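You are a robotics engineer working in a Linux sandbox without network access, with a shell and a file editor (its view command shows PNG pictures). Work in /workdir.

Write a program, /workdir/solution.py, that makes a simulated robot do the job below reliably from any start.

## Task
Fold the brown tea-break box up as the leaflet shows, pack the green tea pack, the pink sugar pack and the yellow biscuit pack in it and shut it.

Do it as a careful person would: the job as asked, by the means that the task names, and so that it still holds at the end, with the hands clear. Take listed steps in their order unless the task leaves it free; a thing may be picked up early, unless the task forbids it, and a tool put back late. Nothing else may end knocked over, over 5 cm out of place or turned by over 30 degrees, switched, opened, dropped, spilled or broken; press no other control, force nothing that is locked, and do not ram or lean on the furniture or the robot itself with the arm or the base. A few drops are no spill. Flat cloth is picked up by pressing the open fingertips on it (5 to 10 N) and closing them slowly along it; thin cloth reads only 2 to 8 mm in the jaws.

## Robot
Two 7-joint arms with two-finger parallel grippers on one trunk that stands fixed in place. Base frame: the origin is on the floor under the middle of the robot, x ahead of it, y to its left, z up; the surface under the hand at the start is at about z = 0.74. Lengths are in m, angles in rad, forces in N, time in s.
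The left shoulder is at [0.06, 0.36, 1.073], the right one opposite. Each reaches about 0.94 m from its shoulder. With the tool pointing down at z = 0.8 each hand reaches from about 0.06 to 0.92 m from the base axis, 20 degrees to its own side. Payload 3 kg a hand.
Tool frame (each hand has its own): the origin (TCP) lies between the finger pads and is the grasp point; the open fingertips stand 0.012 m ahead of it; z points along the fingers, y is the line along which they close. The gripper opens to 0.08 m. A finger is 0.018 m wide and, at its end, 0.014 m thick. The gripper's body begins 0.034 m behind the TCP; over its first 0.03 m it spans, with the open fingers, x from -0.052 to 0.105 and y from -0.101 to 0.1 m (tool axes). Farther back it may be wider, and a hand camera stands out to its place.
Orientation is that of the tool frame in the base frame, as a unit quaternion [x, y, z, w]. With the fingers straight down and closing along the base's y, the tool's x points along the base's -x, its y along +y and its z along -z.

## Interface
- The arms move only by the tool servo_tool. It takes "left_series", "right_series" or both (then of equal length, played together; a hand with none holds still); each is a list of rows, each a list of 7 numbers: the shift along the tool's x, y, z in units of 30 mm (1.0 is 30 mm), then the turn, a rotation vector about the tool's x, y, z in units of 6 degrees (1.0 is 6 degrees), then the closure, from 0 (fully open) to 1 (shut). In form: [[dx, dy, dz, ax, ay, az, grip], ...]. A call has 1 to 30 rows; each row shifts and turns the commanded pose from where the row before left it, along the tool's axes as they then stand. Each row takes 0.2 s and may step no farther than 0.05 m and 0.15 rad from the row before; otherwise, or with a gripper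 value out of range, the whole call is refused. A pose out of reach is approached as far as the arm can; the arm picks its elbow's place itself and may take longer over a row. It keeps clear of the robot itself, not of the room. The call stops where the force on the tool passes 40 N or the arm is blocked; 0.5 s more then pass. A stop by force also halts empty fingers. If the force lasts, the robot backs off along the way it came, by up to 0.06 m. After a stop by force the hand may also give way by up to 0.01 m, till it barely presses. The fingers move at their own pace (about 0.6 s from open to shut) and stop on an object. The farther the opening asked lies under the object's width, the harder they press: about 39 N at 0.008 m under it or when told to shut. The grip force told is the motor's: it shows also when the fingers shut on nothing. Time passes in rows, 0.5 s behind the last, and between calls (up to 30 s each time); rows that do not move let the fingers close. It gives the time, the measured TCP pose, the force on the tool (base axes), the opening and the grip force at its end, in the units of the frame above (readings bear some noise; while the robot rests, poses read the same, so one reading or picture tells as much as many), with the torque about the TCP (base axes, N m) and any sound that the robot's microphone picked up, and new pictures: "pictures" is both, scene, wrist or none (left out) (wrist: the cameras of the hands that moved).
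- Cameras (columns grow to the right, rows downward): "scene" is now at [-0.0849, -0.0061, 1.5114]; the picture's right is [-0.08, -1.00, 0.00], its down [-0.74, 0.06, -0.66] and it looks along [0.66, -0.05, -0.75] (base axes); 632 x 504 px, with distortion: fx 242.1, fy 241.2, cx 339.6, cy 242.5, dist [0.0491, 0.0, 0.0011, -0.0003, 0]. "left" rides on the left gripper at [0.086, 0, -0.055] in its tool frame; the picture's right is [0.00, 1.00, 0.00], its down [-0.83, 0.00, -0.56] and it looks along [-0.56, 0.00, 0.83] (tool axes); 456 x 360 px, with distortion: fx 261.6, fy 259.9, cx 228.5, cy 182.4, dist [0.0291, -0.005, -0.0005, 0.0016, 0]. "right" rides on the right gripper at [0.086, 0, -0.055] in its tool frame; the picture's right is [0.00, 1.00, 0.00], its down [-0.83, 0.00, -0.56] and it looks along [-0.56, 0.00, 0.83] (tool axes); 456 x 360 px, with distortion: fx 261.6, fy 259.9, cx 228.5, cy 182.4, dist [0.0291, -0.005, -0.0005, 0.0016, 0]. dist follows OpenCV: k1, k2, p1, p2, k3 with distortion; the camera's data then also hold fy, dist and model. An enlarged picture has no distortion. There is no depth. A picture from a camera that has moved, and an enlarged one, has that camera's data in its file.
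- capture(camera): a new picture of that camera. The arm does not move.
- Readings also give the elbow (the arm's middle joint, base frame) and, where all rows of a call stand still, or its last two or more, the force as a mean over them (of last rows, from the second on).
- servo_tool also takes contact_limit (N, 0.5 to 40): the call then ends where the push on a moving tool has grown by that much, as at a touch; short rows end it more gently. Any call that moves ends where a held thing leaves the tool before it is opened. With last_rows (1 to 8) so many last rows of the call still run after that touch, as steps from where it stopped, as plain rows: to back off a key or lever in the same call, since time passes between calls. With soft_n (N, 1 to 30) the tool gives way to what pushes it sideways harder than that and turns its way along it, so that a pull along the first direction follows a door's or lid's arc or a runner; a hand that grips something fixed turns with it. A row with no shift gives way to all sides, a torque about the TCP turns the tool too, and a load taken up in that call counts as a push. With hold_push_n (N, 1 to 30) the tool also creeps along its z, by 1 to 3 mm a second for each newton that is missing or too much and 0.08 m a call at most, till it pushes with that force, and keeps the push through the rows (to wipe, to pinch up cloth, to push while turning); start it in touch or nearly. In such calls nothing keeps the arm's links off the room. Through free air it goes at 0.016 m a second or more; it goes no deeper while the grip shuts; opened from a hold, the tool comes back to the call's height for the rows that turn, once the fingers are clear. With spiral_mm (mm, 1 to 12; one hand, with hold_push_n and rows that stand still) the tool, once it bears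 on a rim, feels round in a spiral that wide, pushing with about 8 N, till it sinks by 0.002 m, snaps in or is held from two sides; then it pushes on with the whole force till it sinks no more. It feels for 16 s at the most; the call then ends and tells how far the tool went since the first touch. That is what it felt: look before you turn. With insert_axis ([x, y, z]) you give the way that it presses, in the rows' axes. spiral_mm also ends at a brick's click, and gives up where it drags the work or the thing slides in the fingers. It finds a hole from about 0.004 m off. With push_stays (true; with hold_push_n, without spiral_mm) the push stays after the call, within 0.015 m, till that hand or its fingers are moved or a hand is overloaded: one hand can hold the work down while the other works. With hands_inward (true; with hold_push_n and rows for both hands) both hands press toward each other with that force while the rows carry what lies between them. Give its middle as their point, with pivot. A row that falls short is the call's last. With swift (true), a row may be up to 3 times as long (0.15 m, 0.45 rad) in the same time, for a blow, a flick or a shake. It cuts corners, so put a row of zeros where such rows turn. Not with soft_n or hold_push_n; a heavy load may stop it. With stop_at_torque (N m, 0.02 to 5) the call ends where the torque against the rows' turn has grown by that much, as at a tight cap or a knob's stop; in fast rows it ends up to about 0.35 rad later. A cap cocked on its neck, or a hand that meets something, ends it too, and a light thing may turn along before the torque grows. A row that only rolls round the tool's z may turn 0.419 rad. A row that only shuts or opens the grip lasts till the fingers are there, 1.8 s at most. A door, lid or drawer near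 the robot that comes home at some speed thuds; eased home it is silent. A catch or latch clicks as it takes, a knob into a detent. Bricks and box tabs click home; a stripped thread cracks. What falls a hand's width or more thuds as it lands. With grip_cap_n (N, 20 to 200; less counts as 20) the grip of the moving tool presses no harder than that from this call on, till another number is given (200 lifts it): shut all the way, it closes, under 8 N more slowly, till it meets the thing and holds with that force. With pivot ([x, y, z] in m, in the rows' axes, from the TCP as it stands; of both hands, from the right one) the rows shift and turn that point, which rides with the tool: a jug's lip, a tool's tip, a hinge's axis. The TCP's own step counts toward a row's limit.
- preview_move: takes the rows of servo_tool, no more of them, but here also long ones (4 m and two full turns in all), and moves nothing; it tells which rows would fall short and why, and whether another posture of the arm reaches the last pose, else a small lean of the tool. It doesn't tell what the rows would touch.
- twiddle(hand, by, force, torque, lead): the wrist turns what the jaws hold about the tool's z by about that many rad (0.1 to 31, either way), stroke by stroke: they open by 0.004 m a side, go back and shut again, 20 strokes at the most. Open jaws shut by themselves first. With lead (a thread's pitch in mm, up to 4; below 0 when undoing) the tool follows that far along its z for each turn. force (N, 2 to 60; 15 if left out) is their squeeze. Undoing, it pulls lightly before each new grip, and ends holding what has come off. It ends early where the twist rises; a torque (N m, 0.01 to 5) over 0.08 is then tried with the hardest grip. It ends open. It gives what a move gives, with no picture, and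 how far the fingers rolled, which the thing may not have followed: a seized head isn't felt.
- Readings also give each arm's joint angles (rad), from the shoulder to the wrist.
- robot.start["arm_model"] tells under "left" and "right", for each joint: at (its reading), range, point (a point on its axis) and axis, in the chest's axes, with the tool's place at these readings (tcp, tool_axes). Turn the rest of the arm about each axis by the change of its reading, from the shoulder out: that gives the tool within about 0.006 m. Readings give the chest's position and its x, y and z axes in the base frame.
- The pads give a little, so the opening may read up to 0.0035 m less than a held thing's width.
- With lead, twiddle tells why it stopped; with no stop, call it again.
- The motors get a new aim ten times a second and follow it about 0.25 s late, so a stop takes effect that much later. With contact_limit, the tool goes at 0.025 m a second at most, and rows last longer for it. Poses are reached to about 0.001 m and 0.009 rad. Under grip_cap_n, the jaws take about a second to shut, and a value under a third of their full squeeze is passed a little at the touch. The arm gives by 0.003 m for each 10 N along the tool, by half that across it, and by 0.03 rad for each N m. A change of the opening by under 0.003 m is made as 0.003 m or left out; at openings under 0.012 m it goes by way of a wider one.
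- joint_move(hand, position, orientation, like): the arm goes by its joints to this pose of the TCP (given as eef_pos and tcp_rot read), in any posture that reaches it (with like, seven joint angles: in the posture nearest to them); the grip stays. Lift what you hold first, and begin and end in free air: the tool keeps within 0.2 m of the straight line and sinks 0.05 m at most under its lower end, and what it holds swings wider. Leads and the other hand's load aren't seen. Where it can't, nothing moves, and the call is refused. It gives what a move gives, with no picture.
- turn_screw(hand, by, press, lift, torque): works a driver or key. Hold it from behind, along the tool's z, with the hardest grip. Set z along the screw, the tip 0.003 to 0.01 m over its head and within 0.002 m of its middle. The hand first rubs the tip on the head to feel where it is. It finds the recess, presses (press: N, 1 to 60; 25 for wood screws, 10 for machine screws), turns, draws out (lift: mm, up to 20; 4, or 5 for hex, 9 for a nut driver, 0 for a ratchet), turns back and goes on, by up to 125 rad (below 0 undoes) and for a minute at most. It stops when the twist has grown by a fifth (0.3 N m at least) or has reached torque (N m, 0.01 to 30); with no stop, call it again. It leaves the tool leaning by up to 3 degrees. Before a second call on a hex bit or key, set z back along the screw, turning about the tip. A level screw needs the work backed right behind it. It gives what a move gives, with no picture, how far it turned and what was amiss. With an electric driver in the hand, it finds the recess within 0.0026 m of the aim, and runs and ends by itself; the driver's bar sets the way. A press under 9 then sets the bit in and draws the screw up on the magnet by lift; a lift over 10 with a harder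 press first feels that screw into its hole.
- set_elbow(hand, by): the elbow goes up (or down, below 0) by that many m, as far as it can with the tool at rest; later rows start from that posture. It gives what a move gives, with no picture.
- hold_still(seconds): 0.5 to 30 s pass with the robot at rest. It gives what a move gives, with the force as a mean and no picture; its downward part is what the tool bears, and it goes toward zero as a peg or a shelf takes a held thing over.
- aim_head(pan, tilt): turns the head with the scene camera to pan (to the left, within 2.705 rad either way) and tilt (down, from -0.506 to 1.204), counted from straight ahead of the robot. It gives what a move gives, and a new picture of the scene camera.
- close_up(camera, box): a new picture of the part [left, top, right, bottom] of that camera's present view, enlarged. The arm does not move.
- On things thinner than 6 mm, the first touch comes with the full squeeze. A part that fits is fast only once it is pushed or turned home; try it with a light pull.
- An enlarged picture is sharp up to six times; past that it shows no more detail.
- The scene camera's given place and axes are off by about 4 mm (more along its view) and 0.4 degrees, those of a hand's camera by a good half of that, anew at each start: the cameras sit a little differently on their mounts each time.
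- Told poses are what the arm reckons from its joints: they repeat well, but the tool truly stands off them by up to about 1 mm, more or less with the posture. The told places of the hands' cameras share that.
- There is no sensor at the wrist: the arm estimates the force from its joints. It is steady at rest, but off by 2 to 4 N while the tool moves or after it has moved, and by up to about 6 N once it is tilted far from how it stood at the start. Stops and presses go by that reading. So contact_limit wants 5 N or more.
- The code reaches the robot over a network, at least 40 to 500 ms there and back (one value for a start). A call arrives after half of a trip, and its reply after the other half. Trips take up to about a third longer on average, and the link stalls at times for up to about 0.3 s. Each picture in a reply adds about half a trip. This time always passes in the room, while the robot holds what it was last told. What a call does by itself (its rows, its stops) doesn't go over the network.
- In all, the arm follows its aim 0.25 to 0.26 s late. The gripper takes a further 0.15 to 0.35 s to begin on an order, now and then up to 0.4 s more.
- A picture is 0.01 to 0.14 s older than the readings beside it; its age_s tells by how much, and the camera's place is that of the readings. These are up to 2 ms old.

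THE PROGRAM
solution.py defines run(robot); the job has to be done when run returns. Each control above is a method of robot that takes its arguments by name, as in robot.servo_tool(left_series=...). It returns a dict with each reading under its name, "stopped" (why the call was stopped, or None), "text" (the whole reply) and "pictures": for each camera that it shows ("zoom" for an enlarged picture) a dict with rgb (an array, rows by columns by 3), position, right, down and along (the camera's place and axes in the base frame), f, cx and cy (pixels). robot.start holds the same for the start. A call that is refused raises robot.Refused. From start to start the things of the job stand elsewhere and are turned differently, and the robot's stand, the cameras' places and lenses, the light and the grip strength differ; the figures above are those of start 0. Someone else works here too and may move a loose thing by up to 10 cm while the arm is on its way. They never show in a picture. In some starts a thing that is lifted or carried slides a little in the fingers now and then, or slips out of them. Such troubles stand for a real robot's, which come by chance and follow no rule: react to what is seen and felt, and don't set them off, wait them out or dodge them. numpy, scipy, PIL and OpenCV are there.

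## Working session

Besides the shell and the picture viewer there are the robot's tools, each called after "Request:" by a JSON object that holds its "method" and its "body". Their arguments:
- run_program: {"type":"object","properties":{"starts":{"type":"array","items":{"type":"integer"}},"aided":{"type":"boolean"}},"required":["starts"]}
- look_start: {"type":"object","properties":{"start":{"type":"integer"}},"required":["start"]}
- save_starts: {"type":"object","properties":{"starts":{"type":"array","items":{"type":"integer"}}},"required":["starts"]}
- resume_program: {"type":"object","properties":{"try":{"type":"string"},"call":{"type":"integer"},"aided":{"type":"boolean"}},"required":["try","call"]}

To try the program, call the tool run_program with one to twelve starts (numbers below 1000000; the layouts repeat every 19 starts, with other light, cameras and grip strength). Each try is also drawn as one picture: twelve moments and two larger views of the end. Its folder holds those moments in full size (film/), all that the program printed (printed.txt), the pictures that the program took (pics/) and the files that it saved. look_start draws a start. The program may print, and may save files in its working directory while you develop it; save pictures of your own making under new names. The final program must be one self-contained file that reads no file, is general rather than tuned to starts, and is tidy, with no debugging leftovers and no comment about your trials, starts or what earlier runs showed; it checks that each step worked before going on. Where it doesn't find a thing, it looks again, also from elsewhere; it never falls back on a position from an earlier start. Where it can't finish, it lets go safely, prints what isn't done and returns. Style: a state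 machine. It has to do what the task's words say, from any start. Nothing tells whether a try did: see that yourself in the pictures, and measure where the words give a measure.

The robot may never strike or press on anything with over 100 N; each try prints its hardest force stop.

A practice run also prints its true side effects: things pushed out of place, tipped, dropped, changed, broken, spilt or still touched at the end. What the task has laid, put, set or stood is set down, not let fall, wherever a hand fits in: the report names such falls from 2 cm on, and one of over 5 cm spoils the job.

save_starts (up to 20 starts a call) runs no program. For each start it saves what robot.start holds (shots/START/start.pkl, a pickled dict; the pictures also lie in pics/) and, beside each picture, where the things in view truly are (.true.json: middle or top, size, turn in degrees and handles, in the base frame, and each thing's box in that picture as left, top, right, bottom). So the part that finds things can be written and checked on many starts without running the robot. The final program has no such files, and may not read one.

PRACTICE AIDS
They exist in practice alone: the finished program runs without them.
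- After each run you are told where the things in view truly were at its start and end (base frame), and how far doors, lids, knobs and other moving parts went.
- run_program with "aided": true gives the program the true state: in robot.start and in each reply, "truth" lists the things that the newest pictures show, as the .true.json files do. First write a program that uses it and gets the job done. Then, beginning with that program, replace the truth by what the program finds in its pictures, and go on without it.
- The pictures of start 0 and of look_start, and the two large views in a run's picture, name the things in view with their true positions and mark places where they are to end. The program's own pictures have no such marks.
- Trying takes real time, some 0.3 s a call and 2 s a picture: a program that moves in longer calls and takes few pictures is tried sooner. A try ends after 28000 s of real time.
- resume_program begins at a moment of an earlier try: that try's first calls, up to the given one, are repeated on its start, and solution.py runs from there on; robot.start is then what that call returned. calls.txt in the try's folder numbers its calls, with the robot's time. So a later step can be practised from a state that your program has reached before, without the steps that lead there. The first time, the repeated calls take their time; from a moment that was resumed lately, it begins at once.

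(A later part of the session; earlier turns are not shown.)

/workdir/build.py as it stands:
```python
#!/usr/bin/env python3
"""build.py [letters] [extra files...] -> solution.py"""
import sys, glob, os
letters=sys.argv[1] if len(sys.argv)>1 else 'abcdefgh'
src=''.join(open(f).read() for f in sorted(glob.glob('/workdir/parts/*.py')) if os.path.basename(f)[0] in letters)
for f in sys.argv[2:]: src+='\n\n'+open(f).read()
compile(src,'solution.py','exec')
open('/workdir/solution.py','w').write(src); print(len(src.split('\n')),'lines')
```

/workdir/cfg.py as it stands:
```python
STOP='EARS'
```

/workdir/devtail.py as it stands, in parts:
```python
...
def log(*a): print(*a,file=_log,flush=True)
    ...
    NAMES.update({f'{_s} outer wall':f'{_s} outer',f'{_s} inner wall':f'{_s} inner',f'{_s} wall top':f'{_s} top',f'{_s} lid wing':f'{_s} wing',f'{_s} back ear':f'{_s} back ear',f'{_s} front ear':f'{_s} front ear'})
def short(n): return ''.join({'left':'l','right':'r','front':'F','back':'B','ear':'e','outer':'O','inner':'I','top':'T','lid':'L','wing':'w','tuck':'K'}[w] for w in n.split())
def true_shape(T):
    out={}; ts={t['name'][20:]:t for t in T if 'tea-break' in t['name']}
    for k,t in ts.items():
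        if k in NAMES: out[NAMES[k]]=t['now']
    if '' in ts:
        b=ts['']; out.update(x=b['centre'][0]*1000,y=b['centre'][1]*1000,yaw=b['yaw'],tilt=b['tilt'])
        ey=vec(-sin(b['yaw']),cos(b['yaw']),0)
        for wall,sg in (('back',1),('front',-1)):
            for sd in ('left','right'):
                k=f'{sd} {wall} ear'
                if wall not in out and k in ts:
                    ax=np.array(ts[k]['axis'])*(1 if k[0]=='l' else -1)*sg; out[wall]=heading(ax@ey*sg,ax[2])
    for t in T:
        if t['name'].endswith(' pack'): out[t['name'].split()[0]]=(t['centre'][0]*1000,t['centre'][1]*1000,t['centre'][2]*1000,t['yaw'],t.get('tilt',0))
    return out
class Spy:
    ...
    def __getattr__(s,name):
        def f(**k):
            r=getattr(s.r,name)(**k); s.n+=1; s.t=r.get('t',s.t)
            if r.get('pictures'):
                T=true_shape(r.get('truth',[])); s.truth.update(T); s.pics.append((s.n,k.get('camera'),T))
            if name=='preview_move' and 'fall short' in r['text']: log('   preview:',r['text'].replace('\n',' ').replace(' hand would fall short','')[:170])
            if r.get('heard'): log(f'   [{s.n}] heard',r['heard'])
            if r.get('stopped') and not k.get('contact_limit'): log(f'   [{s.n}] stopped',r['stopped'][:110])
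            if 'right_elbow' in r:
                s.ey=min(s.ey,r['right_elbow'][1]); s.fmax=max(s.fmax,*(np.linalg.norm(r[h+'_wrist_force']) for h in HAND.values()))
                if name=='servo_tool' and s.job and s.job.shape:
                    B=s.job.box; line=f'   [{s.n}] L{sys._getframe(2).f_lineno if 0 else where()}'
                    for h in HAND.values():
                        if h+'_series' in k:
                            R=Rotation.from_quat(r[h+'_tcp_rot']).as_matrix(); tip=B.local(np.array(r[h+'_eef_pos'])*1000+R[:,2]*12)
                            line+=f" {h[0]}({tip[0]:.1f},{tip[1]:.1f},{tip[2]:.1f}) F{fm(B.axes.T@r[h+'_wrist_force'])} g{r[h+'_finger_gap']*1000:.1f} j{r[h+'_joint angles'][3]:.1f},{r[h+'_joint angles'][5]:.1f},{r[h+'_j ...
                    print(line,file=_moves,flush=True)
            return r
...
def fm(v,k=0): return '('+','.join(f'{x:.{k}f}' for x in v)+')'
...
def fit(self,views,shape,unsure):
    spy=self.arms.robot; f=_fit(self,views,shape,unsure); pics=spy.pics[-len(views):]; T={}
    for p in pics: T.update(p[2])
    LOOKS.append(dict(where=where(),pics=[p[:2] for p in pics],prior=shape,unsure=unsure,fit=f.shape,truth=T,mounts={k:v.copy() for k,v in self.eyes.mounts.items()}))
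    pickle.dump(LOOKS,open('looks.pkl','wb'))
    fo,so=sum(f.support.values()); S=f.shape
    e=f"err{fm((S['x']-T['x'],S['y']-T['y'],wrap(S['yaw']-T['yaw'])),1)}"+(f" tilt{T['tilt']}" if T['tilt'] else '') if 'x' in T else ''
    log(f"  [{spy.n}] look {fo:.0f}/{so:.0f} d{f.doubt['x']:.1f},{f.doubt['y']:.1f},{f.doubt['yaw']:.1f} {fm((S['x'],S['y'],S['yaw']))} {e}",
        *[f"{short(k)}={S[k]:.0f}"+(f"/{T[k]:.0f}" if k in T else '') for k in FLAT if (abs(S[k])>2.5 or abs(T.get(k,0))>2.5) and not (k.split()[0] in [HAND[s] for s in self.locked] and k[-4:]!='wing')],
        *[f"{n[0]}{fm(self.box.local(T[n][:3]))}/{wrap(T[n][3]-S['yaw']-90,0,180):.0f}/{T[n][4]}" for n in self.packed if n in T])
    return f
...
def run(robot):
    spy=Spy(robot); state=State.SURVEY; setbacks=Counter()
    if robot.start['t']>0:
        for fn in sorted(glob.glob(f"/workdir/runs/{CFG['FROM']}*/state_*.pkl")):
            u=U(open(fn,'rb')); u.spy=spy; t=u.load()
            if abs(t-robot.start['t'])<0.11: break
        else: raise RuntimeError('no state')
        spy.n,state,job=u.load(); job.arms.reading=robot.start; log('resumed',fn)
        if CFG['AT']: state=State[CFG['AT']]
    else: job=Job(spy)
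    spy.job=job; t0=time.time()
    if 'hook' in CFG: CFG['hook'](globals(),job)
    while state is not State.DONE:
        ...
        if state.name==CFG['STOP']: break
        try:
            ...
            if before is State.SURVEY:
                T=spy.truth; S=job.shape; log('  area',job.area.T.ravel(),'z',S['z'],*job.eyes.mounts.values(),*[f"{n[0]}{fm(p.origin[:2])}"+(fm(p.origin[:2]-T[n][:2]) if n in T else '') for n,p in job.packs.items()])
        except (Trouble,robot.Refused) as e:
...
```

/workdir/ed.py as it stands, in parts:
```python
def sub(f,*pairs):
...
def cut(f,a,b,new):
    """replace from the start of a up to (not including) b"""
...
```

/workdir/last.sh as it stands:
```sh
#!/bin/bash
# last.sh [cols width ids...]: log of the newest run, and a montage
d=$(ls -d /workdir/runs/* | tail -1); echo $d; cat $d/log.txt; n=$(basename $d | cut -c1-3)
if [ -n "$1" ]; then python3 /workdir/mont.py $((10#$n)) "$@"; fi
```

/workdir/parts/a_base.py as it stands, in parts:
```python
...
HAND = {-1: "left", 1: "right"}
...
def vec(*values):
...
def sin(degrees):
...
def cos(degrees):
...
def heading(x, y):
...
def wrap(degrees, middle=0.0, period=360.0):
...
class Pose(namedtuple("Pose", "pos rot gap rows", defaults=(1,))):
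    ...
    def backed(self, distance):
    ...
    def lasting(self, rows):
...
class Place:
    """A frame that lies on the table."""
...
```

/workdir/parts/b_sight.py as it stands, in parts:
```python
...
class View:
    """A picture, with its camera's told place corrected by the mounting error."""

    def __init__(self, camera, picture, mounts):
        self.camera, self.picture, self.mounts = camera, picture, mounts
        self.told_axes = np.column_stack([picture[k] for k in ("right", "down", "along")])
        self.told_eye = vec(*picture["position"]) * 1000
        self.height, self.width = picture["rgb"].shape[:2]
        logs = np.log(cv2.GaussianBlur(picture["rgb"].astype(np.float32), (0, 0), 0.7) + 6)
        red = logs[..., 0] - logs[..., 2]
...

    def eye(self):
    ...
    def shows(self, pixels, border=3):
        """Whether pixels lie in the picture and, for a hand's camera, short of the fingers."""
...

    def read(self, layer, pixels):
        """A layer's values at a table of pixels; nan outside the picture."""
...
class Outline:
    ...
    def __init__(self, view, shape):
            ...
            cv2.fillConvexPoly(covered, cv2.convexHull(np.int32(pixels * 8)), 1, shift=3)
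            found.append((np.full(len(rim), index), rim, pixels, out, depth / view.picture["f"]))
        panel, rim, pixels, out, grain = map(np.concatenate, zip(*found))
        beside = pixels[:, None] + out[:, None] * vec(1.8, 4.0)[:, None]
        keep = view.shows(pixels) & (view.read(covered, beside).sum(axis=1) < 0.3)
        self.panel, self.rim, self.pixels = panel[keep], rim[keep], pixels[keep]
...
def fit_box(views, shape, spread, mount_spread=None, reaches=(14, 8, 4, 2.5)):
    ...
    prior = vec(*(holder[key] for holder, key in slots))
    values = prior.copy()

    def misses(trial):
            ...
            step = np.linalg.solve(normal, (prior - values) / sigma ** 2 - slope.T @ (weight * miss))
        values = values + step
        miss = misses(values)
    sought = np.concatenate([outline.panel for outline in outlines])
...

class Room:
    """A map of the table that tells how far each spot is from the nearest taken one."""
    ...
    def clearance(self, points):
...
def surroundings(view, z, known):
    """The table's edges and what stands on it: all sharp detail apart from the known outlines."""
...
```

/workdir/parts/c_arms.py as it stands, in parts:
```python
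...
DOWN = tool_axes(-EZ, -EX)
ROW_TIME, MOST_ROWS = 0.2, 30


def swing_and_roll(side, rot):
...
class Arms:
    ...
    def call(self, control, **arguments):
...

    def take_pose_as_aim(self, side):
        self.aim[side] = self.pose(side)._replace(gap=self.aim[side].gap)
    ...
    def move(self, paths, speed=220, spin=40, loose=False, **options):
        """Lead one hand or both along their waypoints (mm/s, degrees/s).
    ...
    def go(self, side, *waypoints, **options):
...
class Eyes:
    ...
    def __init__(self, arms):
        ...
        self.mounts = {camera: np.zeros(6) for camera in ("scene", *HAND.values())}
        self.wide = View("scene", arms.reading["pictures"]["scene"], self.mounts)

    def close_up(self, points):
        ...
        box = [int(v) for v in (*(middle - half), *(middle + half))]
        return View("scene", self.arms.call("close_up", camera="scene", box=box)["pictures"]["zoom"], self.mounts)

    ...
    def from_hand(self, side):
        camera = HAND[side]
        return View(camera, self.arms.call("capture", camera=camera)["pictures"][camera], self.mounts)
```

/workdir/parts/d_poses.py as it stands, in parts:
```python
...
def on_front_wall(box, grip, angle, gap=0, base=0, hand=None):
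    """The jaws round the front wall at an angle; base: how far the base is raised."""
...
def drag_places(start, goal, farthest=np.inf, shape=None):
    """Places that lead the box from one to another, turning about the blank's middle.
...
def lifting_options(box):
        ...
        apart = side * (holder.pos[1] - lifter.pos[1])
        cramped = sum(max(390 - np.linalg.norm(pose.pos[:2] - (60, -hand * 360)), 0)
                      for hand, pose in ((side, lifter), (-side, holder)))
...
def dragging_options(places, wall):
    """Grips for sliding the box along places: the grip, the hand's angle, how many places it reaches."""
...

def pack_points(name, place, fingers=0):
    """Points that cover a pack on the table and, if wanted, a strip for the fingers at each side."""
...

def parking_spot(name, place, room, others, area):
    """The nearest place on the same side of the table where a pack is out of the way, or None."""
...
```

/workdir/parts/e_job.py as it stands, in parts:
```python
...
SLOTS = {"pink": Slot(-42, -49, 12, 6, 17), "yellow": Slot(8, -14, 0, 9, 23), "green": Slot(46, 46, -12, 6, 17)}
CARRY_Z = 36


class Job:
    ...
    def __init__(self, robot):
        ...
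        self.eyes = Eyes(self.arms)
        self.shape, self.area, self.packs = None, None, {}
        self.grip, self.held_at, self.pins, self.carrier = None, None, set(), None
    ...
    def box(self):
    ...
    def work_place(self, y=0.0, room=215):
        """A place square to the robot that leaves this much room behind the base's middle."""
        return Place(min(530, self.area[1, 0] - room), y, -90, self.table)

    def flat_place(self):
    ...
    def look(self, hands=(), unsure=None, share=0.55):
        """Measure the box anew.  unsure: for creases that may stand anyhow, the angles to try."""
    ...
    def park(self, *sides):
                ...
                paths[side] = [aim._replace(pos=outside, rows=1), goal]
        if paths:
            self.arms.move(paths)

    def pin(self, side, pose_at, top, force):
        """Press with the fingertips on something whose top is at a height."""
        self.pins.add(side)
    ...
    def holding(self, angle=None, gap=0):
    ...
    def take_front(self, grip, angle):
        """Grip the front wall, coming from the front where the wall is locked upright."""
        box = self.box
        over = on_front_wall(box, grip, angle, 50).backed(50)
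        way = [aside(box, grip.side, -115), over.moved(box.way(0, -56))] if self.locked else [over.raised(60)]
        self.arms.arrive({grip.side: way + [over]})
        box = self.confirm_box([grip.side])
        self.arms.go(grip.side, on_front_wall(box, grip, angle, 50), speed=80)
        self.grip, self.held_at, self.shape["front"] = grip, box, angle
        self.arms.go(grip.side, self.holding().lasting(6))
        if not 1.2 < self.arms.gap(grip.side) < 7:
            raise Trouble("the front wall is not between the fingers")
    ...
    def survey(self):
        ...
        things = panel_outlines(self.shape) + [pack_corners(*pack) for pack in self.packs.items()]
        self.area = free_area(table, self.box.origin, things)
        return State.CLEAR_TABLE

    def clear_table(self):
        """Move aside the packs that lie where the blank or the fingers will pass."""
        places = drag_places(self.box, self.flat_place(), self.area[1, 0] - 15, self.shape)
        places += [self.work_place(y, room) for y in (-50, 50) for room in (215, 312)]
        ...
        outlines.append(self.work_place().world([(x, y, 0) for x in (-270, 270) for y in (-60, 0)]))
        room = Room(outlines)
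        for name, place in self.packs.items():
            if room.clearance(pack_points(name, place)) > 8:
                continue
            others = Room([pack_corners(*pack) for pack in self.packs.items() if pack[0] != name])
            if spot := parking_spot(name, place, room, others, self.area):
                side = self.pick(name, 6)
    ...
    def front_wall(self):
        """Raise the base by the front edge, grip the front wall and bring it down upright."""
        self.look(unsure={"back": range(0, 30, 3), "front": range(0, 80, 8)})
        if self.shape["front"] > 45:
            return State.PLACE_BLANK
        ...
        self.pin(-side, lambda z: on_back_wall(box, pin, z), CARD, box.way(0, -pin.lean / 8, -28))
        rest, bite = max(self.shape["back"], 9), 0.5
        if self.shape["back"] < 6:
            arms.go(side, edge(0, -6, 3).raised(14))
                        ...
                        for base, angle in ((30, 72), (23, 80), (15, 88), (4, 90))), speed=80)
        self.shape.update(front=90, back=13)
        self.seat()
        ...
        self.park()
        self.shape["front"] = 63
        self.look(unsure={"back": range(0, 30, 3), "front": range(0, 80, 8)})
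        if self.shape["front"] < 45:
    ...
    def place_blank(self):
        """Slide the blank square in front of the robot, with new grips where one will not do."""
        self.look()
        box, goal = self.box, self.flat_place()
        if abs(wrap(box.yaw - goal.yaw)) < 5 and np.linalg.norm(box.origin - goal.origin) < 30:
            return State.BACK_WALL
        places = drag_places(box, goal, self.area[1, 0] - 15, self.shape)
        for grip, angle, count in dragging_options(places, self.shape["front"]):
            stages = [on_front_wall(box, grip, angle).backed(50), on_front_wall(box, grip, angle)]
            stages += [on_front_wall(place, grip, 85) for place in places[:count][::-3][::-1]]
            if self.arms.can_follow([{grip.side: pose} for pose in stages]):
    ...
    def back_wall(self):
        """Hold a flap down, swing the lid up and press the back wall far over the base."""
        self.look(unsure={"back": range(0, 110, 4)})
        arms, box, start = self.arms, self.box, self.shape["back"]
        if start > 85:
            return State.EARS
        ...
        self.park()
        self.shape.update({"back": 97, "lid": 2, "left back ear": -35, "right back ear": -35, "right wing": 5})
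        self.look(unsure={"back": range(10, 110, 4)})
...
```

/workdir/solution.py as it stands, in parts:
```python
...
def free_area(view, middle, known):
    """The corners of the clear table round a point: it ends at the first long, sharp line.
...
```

```bash
cd /workdir; python3 - <<'E'
from ed import *
sub('b',('''    """A picture, with its camera's told place corrected by the mounting error."""

    def __init__(self, camera, picture, mounts):
        self.camera, self.picture, self.mounts = camera, picture, mounts
''','''    """A picture, with its camera's told place corrected by the mounting error.

    balls: the middles and radii of spheres that cover the arms.
    """

    def __init__(self, camera, picture, mounts, balls):
        self.camera, self.picture, self.mounts, self.balls = camera, picture, mounts, balls
'''),
('''    def read(self, layer, pixels):''','''    def hides(self, points):
        """Whether an arm is in the line of sight to each of the points."""
        rays, middles = points - self.eye(), self.balls[:, :3] - self.eye()
        shares = np.clip(rays @ middles.T / (rays * rays).sum(axis=1, keepdims=True), 0, 1)
        return (np.linalg.norm(shares[..., None] * rays[:, None] - middles, axis=2) < self.balls[:, 3]).any(axis=1)

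    def read(self, layer, pixels):'''),
('''            found.append((np.full(len(rim), index), rim, pixels, out, depth / view.picture["f"]))
        panel, rim, pixels, out, grain = map(np.concatenate, zip(*found))
''','''            found.append((np.full(len(rim), index), rim, pixels, out, depth / view.picture["f"],
                          view.hides(rim @ rot.T + shift)))
        panel, rim, pixels, out, grain, hidden = map(np.concatenate, zip(*found))
'''),
('''keep = view.shows(pixels) & (view''','''keep = view.shows(pixels) & ~hidden & (view'''),
('''    values = prior.copy()
''','''    values, floor = prior.copy(), vec(*(0 if key in ("base", "back") else -np.inf for _, key in slots))
'''),
('''        values = values + step
''','''        values = np.maximum(values + step, floor)
'''))
sub('c',('''    def take_pose_as_aim(self, side):''','''    def balls(self, side):
        """Spheres (middle and radius) that cover an arm."""
        pose, roll = self.pose(side), self.read(side, "joint angles")[6]
        wrist, cuff, palm, left, right, camera = pose.pos + vec(
            (88 * np.cos(roll), -side * 88 * np.sin(roll), -207), (0, 0, -207), (0, 0, -100),
            (0, -75, -65), (0, 75, -65), (90, 0, -62)) @ pose.rot.T
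        elbow = self.read(side, "elbow") * 1000
        chains = [(vec(*SHOULDER[side], 1073), elbow, 90), (elbow, wrist, 90), (wrist, cuff, 65), (cuff, palm, 55),
                  (left, right, 40), (palm, camera, 25)]
        chains += [(pose.pos + pose.rot[:, 1] * finger * (pose.gap / 2 + 7), end, 18)
                   for finger, end in ((-1, left), (1, right))]
        return np.vstack([np.linspace((*a, radius), (*b, radius), 5) for a, b, radius in chains])

    def straighten(self, side):
        """Bring an elbow that has swung sideways back up over its shoulder."""
        if abs(self.read(side, "elbow")[1] * 1000 - SHOULDER[side][1]) > 45:
            self.call("set_elbow", hand=HAND[side], by=0.3)

    def take_pose_as_aim(self, side):'''),
('''ROW_TIME, MOST_ROWS = 0.2, 30
''','''ROW_TIME, MOST_ROWS = 0.2, 30
SHOULDER = {side: vec(60, -side * 360) for side in HAND}
'''),
('''        self.wide = View("scene", arms.reading["pictures"]["scene"], self.mounts)
''','''        self.wide = self.view("scene", arms.reading["pictures"]["scene"])

    def view(self, camera, picture):
        balls = np.vstack([self.arms.balls(side) for side in HAND if HAND[side] != camera])
        return View(camera, picture, self.mounts, balls)
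'''),
('''View("scene", self.arms.call("close_up", camera="scene", box=box)["pictures"]["zoom"], self.mounts)''','''self.view("scene", self.arms.call("close_up", camera="scene", box=box)["pictures"]["zoom"])'''),
('''View(camera, self.arms.call("capture", camera=camera)["pictures"][camera], self.mounts)''','''self.view(camera, self.arms.call("capture", camera=camera)["pictures"][camera])'''))
cut('d','class Room:','def pack_points','')
sub('d',('(60, -hand * 360)','SHOULDER[hand]'))
cut('d','def parking_spot',None,'''def parking_spot(name, place, passage, others, surround):
    """The nearest place on the same side of the table where a pack is out of the way, or None."""
    side, spots = 1 if place.origin[1] < 0 else -1, []
    for x, y, yaw in product(range(360, 800, 10), range(190, 460, 10), (0, 90, place.yaw)):
        spot = Place(x, -side * y, yaw, place.origin[2])
        spots.append((np.linalg.norm(spot.origin - place.origin) + abs(wrap(yaw - place.yaw, 0, 180)) / 2, spot))
    for _, spot in sorted(spots, key=lambda entry: entry[0]):
        points = pack_points(name, spot)
        if (passage.clearance(points) > 16 and others.clearance(pack_points(name, spot, 32)) > 30
                and surround.clearance(np.vstack([points, np.linspace(place.origin, spot.origin, 30)])) > 12):
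            return spot
    return None
''')
sub('e',('self.shape, self.area, self.packs = None, None, {}','self.shape, self.surround, self.far_limit, self.packs = None, None, None, {}'),
('self.area[1, 0] - room','self.far_limit - room'),
('''        self.area = free_area(table, self.box.origin, things)
''','''        self.surround = surroundings(table, self.table, things)
        behind = self.surround.taken[:, abs(Room.YS) < 140].any(axis=1) & (Room.XS > middle[0] + 100)
        self.far_limit = Room.XS[behind].min(initial=Room.XS[-1])
'''),
('''        places = drag_places(self.box, self.flat_place(), self.area[1, 0] - 15, self.shape)''','''        places = drag_places(self.box, self.flat_place(), self.far_limit - 15, self.shape)'''),
('''        places = drag_places(box, goal, self.area[1, 0] - 15, self.shape)''','''        places = drag_places(box, goal, self.far_limit - 15, self.shape)'''),
('        room = Room(outlines)','        passage = Room(outlines)'),('if room.clearance(','if passage.clearance('),
('place, room, others, self.area)','place, passage, others, self.surround)'),
('''        if paths:
            self.arms.move(paths)
''','''        if paths:
            self.arms.move(paths)
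        for side in paths:
            self.arms.straighten(side)
'''),
('''CARRY_Z = 36
''','''CARRY_Z = 36
LYING = {"base": range(0, 19, 3), "back": range(0, 19, 3), "front": range(0, 90, 8)}
'''),
('''        self.look(unsure={"back": range(0, 30, 3), "front": range(0, 80, 8)})
        if self.shape["front"] > 45:''','''        self.look(unsure=LYING)
        if self.shape["front"] > 45:'''),
('''        self.shape["front"] = 63
        self.look(unsure={"back": range(0, 30, 3), "front": range(0, 80, 8)})''','''        self.shape.update(front=66, base=12, back=0)
        self.look(unsure=LYING)'''),
('''        rest, bite = max(self.shape["back"], 9), 0.5
        if self.shape["back"] < 6:''','''        creased = self.shape["base"] + self.shape["back"]
        rest, bite = max(creased, 9), 0.5
        if creased < 6:'''),
('''        """Slide the blank square in front of the robot, with new grips where one will not do."""
        self.look()
''','''        """Slide the blank square in front of the robot, with new grips where one will not do."""
        self.look(unsure=LYING)
'''),
('''dragging_options(places, self.shape["front"]):
            stages = [on_front_wall(box, grip, angle).backed(50), on_front_wall(box, grip, angle)]
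''','''dragging_options(places, self.shape["front"] + self.shape["base"]):
            stages = [on_front_wall(box, grip, angle, base=self.shape["base"]).backed(d) for d in (50, 0)]
'''),
('''        arms, box, start = self.arms, self.box, self.shape["back"]
''','''        arms, box, start = self.arms, self.box, self.shape["base"] + self.shape["back"]
'''),
('''self.look(unsure={"back": range(0, 110, 4)})
        arms, box, start''','''self.look(unsure={"base": LYING["base"], "back": range(0, 110, 4)})
        arms, box, start'''),
('''self.shape.update({"back": 97, "lid": 2,''','''self.shape.update({"base": 0, "back": 97, "lid": 2,'''),
('''        box = self.box
        over = on_front_wall(box, grip, angle, 50).backed(50)
''','''        box, base = self.box, self.shape["base"]
        over = on_front_wall(box, grip, angle, 50, base).backed(50)
'''),
('''        self.arms.go(grip.side, on_front_wall(box, grip, angle, 50), speed=80)
        self.grip, self.held_at, self.shape["front"] = grip, box, angle
        self.arms.go(grip.side, self.holding().lasting(6))
''','''        self.arms.go(grip.side, on_front_wall(box, grip, angle, 50, base), speed=80)
        self.grip, self.held_at = grip, box
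        self.arms.go(grip.side, on_front_wall(box, grip, angle, 0, base).lasting(6))
        self.shape.update(front=angle, base=0, back=base + self.shape["back"])
'''),
('''self.shape.update(front=90, back=13)''','''self.shape.update(front=90, base=0, back=12)'''))
sub('devtail.py',("log('  area',job.area.T.ravel(),","log('  far',job.far_limit,"),
("'lid':'L',","'lid':'L','base':'b',"),
("out.update(x=b['centre'][0]*1000,y=b['centre'][1]*1000,yaw=b['yaw'],tilt=b['tilt'])","out.update(x=b['centre'][0]*1000,y=b['centre'][1]*1000,yaw=b['yaw'],tilt=b['tilt'],base=b['tilt'])\n        if 'back' in out: out['back']-=b['tilt']"),
("out[wall]=heading(ax@ey*sg,ax[2])","out[wall]=heading(ax@ey*sg,ax[2])-(b['tilt'] if wall=='front' else 0)"),
('''+(f" tilt{T['tilt']}" if T['tilt'] else '') if''',''' if'''),
("            if r.get('heard')","            if name=='set_elbow': log(f'   [{s.n}] elbow',k['hand'],fm(r[k['hand']+'_elbow'],2),f\"t={r['t']:.1f}\")\n            if r.get('heard')"),
("prior=shape,","balls=[v.balls for v in views],prior=shape,"))
E
echo "STOP='PACK'" > cfg.py; ./build.py abcde devtail.py
```

```text
1642 lines
```

Request:
{"method": "run_program", "body": {"starts": [1], "aided": true}}

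```text
start 1: the program ran to its end; ended at 153 s after 97 calls; force stops 1, the hardest at 40 N; side effects: tea mailer right dust is still touched; tea mailer left inner is still touched; picture: runs/070_start1/film.png
truly, at the start (base frame, m): brown tea-break box middle [0.456, 0.022, 0.741], turned -88.0 degrees; green tea pack middle [0.764, 0.262, 0.749], turned 165.0 degrees; brown tea-break box inside top [0.46, 0.022, 0.743], turned -88.0 degrees; pink sugar pack middle [0.527, -0.311, 0.748], turned -104.0 degrees; yellow biscuit pack middle [0.62, -0.225, 0.749], turned 92.0 degrees; brown tea-break box right lid wing middle [0.639, -0.088, 0.741], turned to 0.0 degrees (shut 90.0, open 0.0); brown tea-break box right inner wall middle [0.462, -0.182, 0.741], turned to 0.0 degrees (shut 90.0, open 0.0); brown tea-break box right back ear middle [0.549, -0.102, 0.741], turned to 0.0 degrees (shut 90.0, open 0.0); brown tea-break box left back ear middle [0.541, 0.15, 0.741], turned to 0.0 degrees (shut 90.0, open 0.0); brown tea-break box right wall top middle [0.461, -0.148, 0.741], turned to 0.0 degrees (shut 90.0, open 0.0); brown tea-break box left lid wing middle [0.633, 0.142, 0.741], turned to 0.0 degrees (shut 90.0, open 0.0); brown tea-break box left outer wall middle [0.452, 0.157, 0.741], turned to -0.0 degrees (shut 90.0, open 0.0); brown tea-break box left wall top middle [0.451, 0.191, 0.741], turned to 0.0 degrees (shut 90.0, open 0.0); brown tea-break box back wall middle [0.547, 0.024, 0.741], turned to -0.0 degrees (shut 90.0, open 0.0); brown tea-break box right outer wall middle [0.46, -0.113, 0.741], turned to -0.0 degrees (shut 90.0, open 0.0); brown tea-break box left inner wall middle [0.45, 0.226, 0.741], turned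 to 0.0 degrees (shut 90.0, open 0.0)
truly, at the end (base frame, m): brown tea-break box middle [0.441, 0.029, 0.741], turned -94.0 degrees; green tea pack middle [0.764, 0.262, 0.749], turned 165.0 degrees; brown tea-break box inside top [0.445, 0.028, 0.743], turned -94.0 degrees; pink sugar pack middle [0.529, -0.362, 0.748], turned -104.0 degrees; brown tea-break box left inner wall middle [0.456, 0.232, 0.742], turned to 0.1 degrees (shut 90.0, open 0.0); brown tea-break box right lid wing middle [0.409, -0.085, 0.83], turned to 2.1 degrees (shut 90.0, open 0.0); brown tea-break box left wall top middle [0.453, 0.198, 0.742], turned to -0.1 degrees (shut 90.0, open 0.0); brown tea-break box left outer wall middle [0.451, 0.163, 0.742], turned to 0.0 degrees (shut 90.0, open 0.0); brown tea-break box left back ear middle [0.49, 0.151, 0.765], turned to -1.3 degrees (shut 90.0, open 0.0); brown tea-break box right back ear middle [0.471, -0.1, 0.765], turned to -0.8 degrees (shut 90.0, open 0.0); brown tea-break box right front ear middle [0.362, -0.092, 0.77], turned to -0.0 degrees (shut 90.0, open 0.0); brown tea-break box lid middle [0.419, 0.03, 0.831], turned to 4.9 degrees (shut 90.0, open 0.0); brown tea-break box left front ear middle [0.38, 0.16, 0.77], turned to 0.0 degrees (shut 90.0, open 0.0); brown tea-break box right outer wall middle [0.431, -0.106, 0.741], turned to 0.1 degrees (shut 90.0, open 0.0); brown tea-break box left lid wing middle [0.427, 0.145, 0.831], turned to 0.2 degrees (shut 90.0, open 0.0); brown tea-break box right wall top middle [0.428, -0.141, 0.742], turned to 0.2 degrees (shut 90.0, open 0.0)
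truly, parts that move: brown tea-break box right lid wing turns from 90 (shut) to 0 (open) degrees: 0 at the start, 0 to 6.6 on the way, 2.1 at the end; brown tea-break box right inner wall turns from 90 (shut) to 0 (open) degrees: 0 at the start, 0 to 0 on the way, -0 at the end; brown tea-break box right back ear turns from 90 (shut) to 0 (open) degrees: 0 at the start, -0.8 to 0.1 on the way, -0.8 at the end; brown tea-break box left back ear turns from 90 (shut) to 0 (open) degrees: 0 at the start, -1.3 to 0.1 on the way, -1.3 at the end; brown tea-break box right wall top turns from 90 (shut) to 0 (open) degrees: 0 at the start, 0 to 0.2 on the way, 0.2 at the end; brown tea-break box left lid wing turns from 90 (shut) to 0 (open) degrees: 0 at the start, 0 to 0.2 on the way, 0.2 at the end; brown tea-break box left outer wall turns from 90 (shut) to 0 (open) degrees: -0 at the start, -0.1 to 1.3 on the way, 0 at the end; brown tea-break box left wall top turns from 90 (shut) to 0 (open) degrees: 0 at the start, -0.4 to 0 on the way, -0.1 at the end
```

```bash
cd /workdir; ./last.sh
```

```text
/workdir/runs/070_start1
[0] t=0 SURVEY (elbow 0.00, Fmax 0)
  far 774.0 z 740.0 [ 3.7  3.9 -0.5 -0.  -0.   0.1] [-1.4 -2.  -5.3  0.1 -0.1  0. ] [ 1.5 -0.8  3.  -0.1  0.1  0.1] p(529,-310)(2,1) y(622,-223)(2,2) g(768,265)(4,3)
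[11] t=17 CLEAR_TABLE (elbow -0.36, Fmax 3)
[36] t=59 FRONT_WALL (elbow -0.39, Fmax 3)
  [37] look 1524/1540 d0.4,0.2,0.1 (455,22,-88) err(-0.6,0.1,-0.4)
  [42] look 832/988 d0.2,0.3,0.1 (455,22,-89) err(-1.4,-0.1,-0.5)
   [75] elbow right (0.04,-0.29,1.39) t=127.8
  [76] look 1976/1976 d0.4,0.3,0.1 (455,20,-89) err(-1.2,0.1,-0.5) b=12/12 F=46/69
[76] t=128 PLACE_BLANK (elbow -0.31, Fmax 21)
  [77] look 1968/1968 d0.4,0.3,0.1 (455,20,-89) err(-1.1,0.2,-0.5) b=12/12 F=46/69
[77] t=128 BACK_WALL (elbow 0.00, Fmax 0)
  [78] look 1972/1972 d0.4,0.3,0.1 (455,20,-89) err(-1.1,0.1,-0.5) b=12/12 F=46/69
  [86] look 2884/2916 d0.2,0.2,0.1 (455,20,-89) err(-1.4,0.2,-0.6) b=12/12 F=45/69
   [94] stopped stopped in row 4 (left hand): the force on the tool passed its limit at 40 N (the readings are from after the 
  [94] TROUBLE Stopped stopped in row 4 (left hand): the force on the tool passed its limit at 40 N (the readings are from after the stop); the commanded pose is now the mea @ step:1523 back_wall:1293
    truth F=69 B=130 L=5 (441,29,-94,0)
[97] t=152 END BACK_WALL real 268 (elbow -0.37, Fmax 21)
```

```bash
cd /workdir; sed -n '/clear_table/p' runs/070_start1/moves.txt | cut -c1-150; sed -n '/back_wall/p' runs/070_start1/moves.txt | cut -c1-170; python3 mont.py 70 3 520 -6:; grep -n "def back_wall" -A42 steps.py | tail -60
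```

```text
   [13] Lclear_table:1187>pick:1092 r(340.7,60.9,65.0) F(-1,-1,1) g79.9 j2.5,0.4,-1.1 e-0.36
   [15] Lclear_table:1187>pick:1097 r(341.5,60.6,32.2) F(-0,-1,0) g79.9 j2.5,0.3,-1.1 e-0.37
   [16] Lclear_table:1187>pick:1098 r(341.1,60.7,6.1) F(-1,-0,1) g79.9 j2.5,0.2,-1.1 e-0.37
   [17] Lclear_table:1187>pick:1100 r(341.1,60.6,6.0) F(-0,-1,1) g44.3 j2.5,0.2,-1.1 e-0.37
   [18] Lclear_table:1187>pick:1103 r(341.1,60.3,35.9) F(-0,-0,-1) g44.3 j2.5,0.3,-1.1 e-0.37
   [19] Lclear_table:1188 r(391.9,61.3,20.3) F(0,-2,1) g44.3 j2.5,0.3,-1.2 e-0.39
   [20] Lclear_table:1190>set_down:1115 r(392.0,61.9,6.1) F(0,0,1) g44.3 j2.5,0.2,-1.2 e-0.39
   [21] Lclear_table:1190>set_down:1117 r(391.3,61.5,76.0) F(0,-2,0) g58.3 j2.5,0.4,-1.2 e-0.38
   [22] Lclear_table:1192 r(390.6,61.5,176.0) F(1,-1,-1) g58.3 j2.5,0.7,-1.3 e-0.36
   [23] Lclear_table:1193>park:1005 r(420.8,-16.8,228.2) F(-1,-1,1) g79.9 j2.7,0.8,-0.2 e-0.32
   [25] Lclear_table:1187>pick:1092 r(256.9,158.3,63.6) F(-0,-0,1) g79.9 j2.1,0.6,-1.1 e-0.36
   [28] Lclear_table:1187>pick:1097 r(256.7,158.1,30.8) F(-0,-2,2) g79.9 j2.1,0.5,-1.1 e-0.36
   [29] Lclear_table:1187>pick:1098 r(256.5,158.0,5.4) F(-0,-0,-1) g79.9 j2.1,0.5,-1.1 e-0.36
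   [30] Lclear_table:1187>pick:1100 r(256.6,158.0,5.4) F(-0,-0,-1) g48.6 j2.1,0.5,-1.1 e-0.36
   [31] Lclear_table:1187>pick:1103 r(256.5,157.1,35.1) F(0,-1,-0) g48.6 j2.1,0.5,-1.1 e-0.36
   [32] Lclear_table:1188 r(254.7,178.0,19.3) F(-1,-1,-1) g48.6 j2.0,0.5,-1.1 e-0.36
   [33] Lclear_table:1190>set_down:1115 r(254.2,177.7,5.3) F(1,-1,2) g48.6 j2.0,0.5,-1.1 e-0.35
   [34] Lclear_table:1190>set_down:1117 r(253.5,176.8,74.9) F(1,-1,1) g62.6 j2.0,0.6,-1.2 e-0.36
   [35] Lclear_table:1192 r(254.6,177.1,175.2) F(-1,-2,0) g62.6 j2.0,0.8,-1.2 e-0.36
   [36] Lclear_table:1193>park:1005 r(421.9,-17.6,227.3) F(0,-1,1) g79.6 j2.7,0.8,-0.2 e-0.33
   [79] Lback_wall:1282 l(-213.5,-2.9,73.2) F(-1,-1,1) g79.9 j2.7,0.3,-2.0 e0.33 r(108.2,248.8,144.2) F(-1,-2,1) g0.0 j1.8,0.5,-0.9 e-0.37
   [81] Lback_wall:1282 l(-213.5,0.9,72.3) F(0,-2,1) g79.9 j2.7,0.3,-2.0 e0.33
   [83] Lback_wall:1282 r(108.2,249.6,147.4) F(1,-2,-0) g0.0 j1.8,0.6,-0.9 e-0.37
   [87] Lback_wall:1284>pin:1012 l(-213.1,0.3,19.0) F(1,-2,0) g79.9 j2.6,0.2,-2.2 e0.33
   [88] Lback_wall:1284>pin:1013 l(-213.4,0.7,9.1) F(1,-1,2) g79.9 j2.6,0.2,-2.2 e0.33
   [89] Lback_wall:1284>pin:1015 l(-213.1,0.5,5.0) F(1,-4,20) g79.9 j2.6,0.1,-2.2 e0.33
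   [90] Lback_wall:1289 r(107.5,248.4,26.2) F(1,-1,3) g0.0 j1.7,0.4,-0.9 e-0.36
   [91] Lback_wall:1290 r(104.0,235.0,27.7) F(3,3,2) g0.0 j1.8,0.3,-0.9 e-0.36
   [92] Lback_wall:1291 r(103.7,200.5,99.1) F(1,3,2) g0.0 j2.0,0.4,-0.8 e-0.37
   [93] Lback_wall:1292 r(116.0,-37.8,99.7) F(0,1,3) g0.0 j2.8,-0.0,-0.9 e-0.37
   [94] Lback_wall:1293 r(88.1,-34.7,96.5) F(-1,-0,2) g0.0 j2.6,0.2,-1.0 e-0.33
6 (1560, 826)
67:def back_wall(R,B,s,a0,rep,top=143):
68-    h=HAND[s]
69-    n=unit([s*0.34,0.94,0]); t=V(n[1],-n[0],0)*s
70-    def E(a,b,dz=0):
71-        r=np.interp(a,[50,90],[158.5,145]); z=-sd(22)*t-cd(22)*Z
72-        return B.tool(V(s*120,59+r*cd(a)+1.5*sd(a),1.0+r*sd(a)+dz)-b*n,z,t,1,off=(9,s*14,12))
73-    P=lambda z: tipat(B,(-s*222,0,z),V(s*sd(15),0,-cd(15)),V(-s,0,0),0,ox=9)
74-    o=HAND[-s]
75-    ok(R.move(**{o:[P(70),P(16)],h:[up(E(a0,-14),110),E(a0,-14,-12)]})); ok(R.go(o,P(6),v=0.04)); ok(R.go(o,loaded(B,P(3),(0,0,-22)),v=0.012))
76-    ok(R.go(h,E(a0,3,-12),v=0.03)); rep('in')
77-    ok(R.go(h,*[E(a,3,-12) for a in (a0+8,30,40)],v=0.06)); rep('40')
78-    ok(R.go(h,*[E(a,3,-12*(a<65)) for a in range(50,top,10)],E(top,3),v=0.12)); rep('top')
79-    R.call('hold_still',seconds=8); rep('held')
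80-    ok(R.go(h,*[E(a,3) for a in range(top-10,80,-10)],E(70,0),v=0.2)); rep('released')
81-def worker(B,s,P,out,bk,gap,oy=7,oz=12,ox=0,yaw=0):
82-    """inner finger's point (oy from its pad, oz along it) at P"""
83-    Rm=rot(Z,s*yaw)@rot([1,0,0],bk)@rot([0,1,0],s*out)@frame(-Z,V(0,-1,0))
84-    return B.tool(P,Rm[:,2],Rm[:,0],G(gap),off=(ox,s*(gap/2+oy),oz))
85-def earpt(s,e,wall,phi,ra,r=38):
86-    """e=-1 front, +1 back"""
87-    a=V(0,e*cd(wall),sd(wall)); n=V(0,-e*sd(wall),cd(wall))
88-    return V(s*100,e*59,1.5)+ra*a+r*(cd(phi)*V(s,0,0)+sd(phi)*n)
89-def shift(wp,B,*d): return (wp[0]+B.R@V(*d)/1000,)+wp[1:]
90-def along(wp,d): return (wp[0]+wp[1][:,2]*d/1000,)+wp[1:]
91-def here(R,h,g=None): return (R.cmd[h][0],R.cmd[h][1],g)
92-def fix(B,s,a,g=1,r=46.5,X=68): return wallgrip(B,s,s*X,a,r,g,lean=10)
93-def take_front(R,B,s,a=68):
94-    h=HAND[s]
95-    ok(R.go(h,along(fix(B,s,a,G(40)),-60))); ok(R.go(h,fix(B,s,a,G(40)),v=0.08)); ok(R.go(h,fix(B,s,a)+(6,)))
96-BACK_EAR=[(-10,84,56,33,36),(-10,78,38,33,36),(-8,60,38,33,36),(4,52,38,33,26),(22,48,37,33,12),(45,44,36,34,0),(70,41,36,35,0),(100,40,36,36,4),(126,40,36,36,8),(139,46,36,36,10)]
97-FRONT_EAR=[(-34,46,90,10,0),(-34,46,34,10,0),(-15,42,34,10,0),(15,38,34,8,0),(45,38,34,5,0),(75,38,34,0,0),(100,38,34,0,0),(120,38,34,0,0),(131,40,34,0,0)]
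98-def ear(R,B,s,e,wall,rep,hold=5):
99-    h=HAND[s]
100-    W=[worker(B,s,earpt(s,e,wall,p,ra,r),0,bk,80,yaw=y) for p,r,ra,bk,y in (FRONT_EAR if e<0 else BACK_EAR)]
101-    ok(R.go(h,W[0])); ok(R.go(h,*W[1:3],v=0.1)); rep('at ear')
102-    ok(R.go(h,*W[3:],v=0.08,w=0.5)); rep('top')
103-    R.call('hold_still',seconds=hold)
104-    ok(R.go(h,W[-2],W[-3],W[-4],W[-5],shift(W[-5],B,s*50,-10,50),v=0.15)); rep('released')
105-def nudge(R,B,s,rep):
106-    h=HAND[s]
107-    N=lambda y,z: worker(B,s,V(s*108,y,z),0,25,0,oy=0)
108-    ok(R.go(h,N(14,85))); ok(R.go(h,N(20,62),N(18,50),v=0.05)); rep('nudged')
109-    ok(R.go(h,N(20,62),v=0.03)); ok(R.go(h,N(10,90))); rep('left')
```

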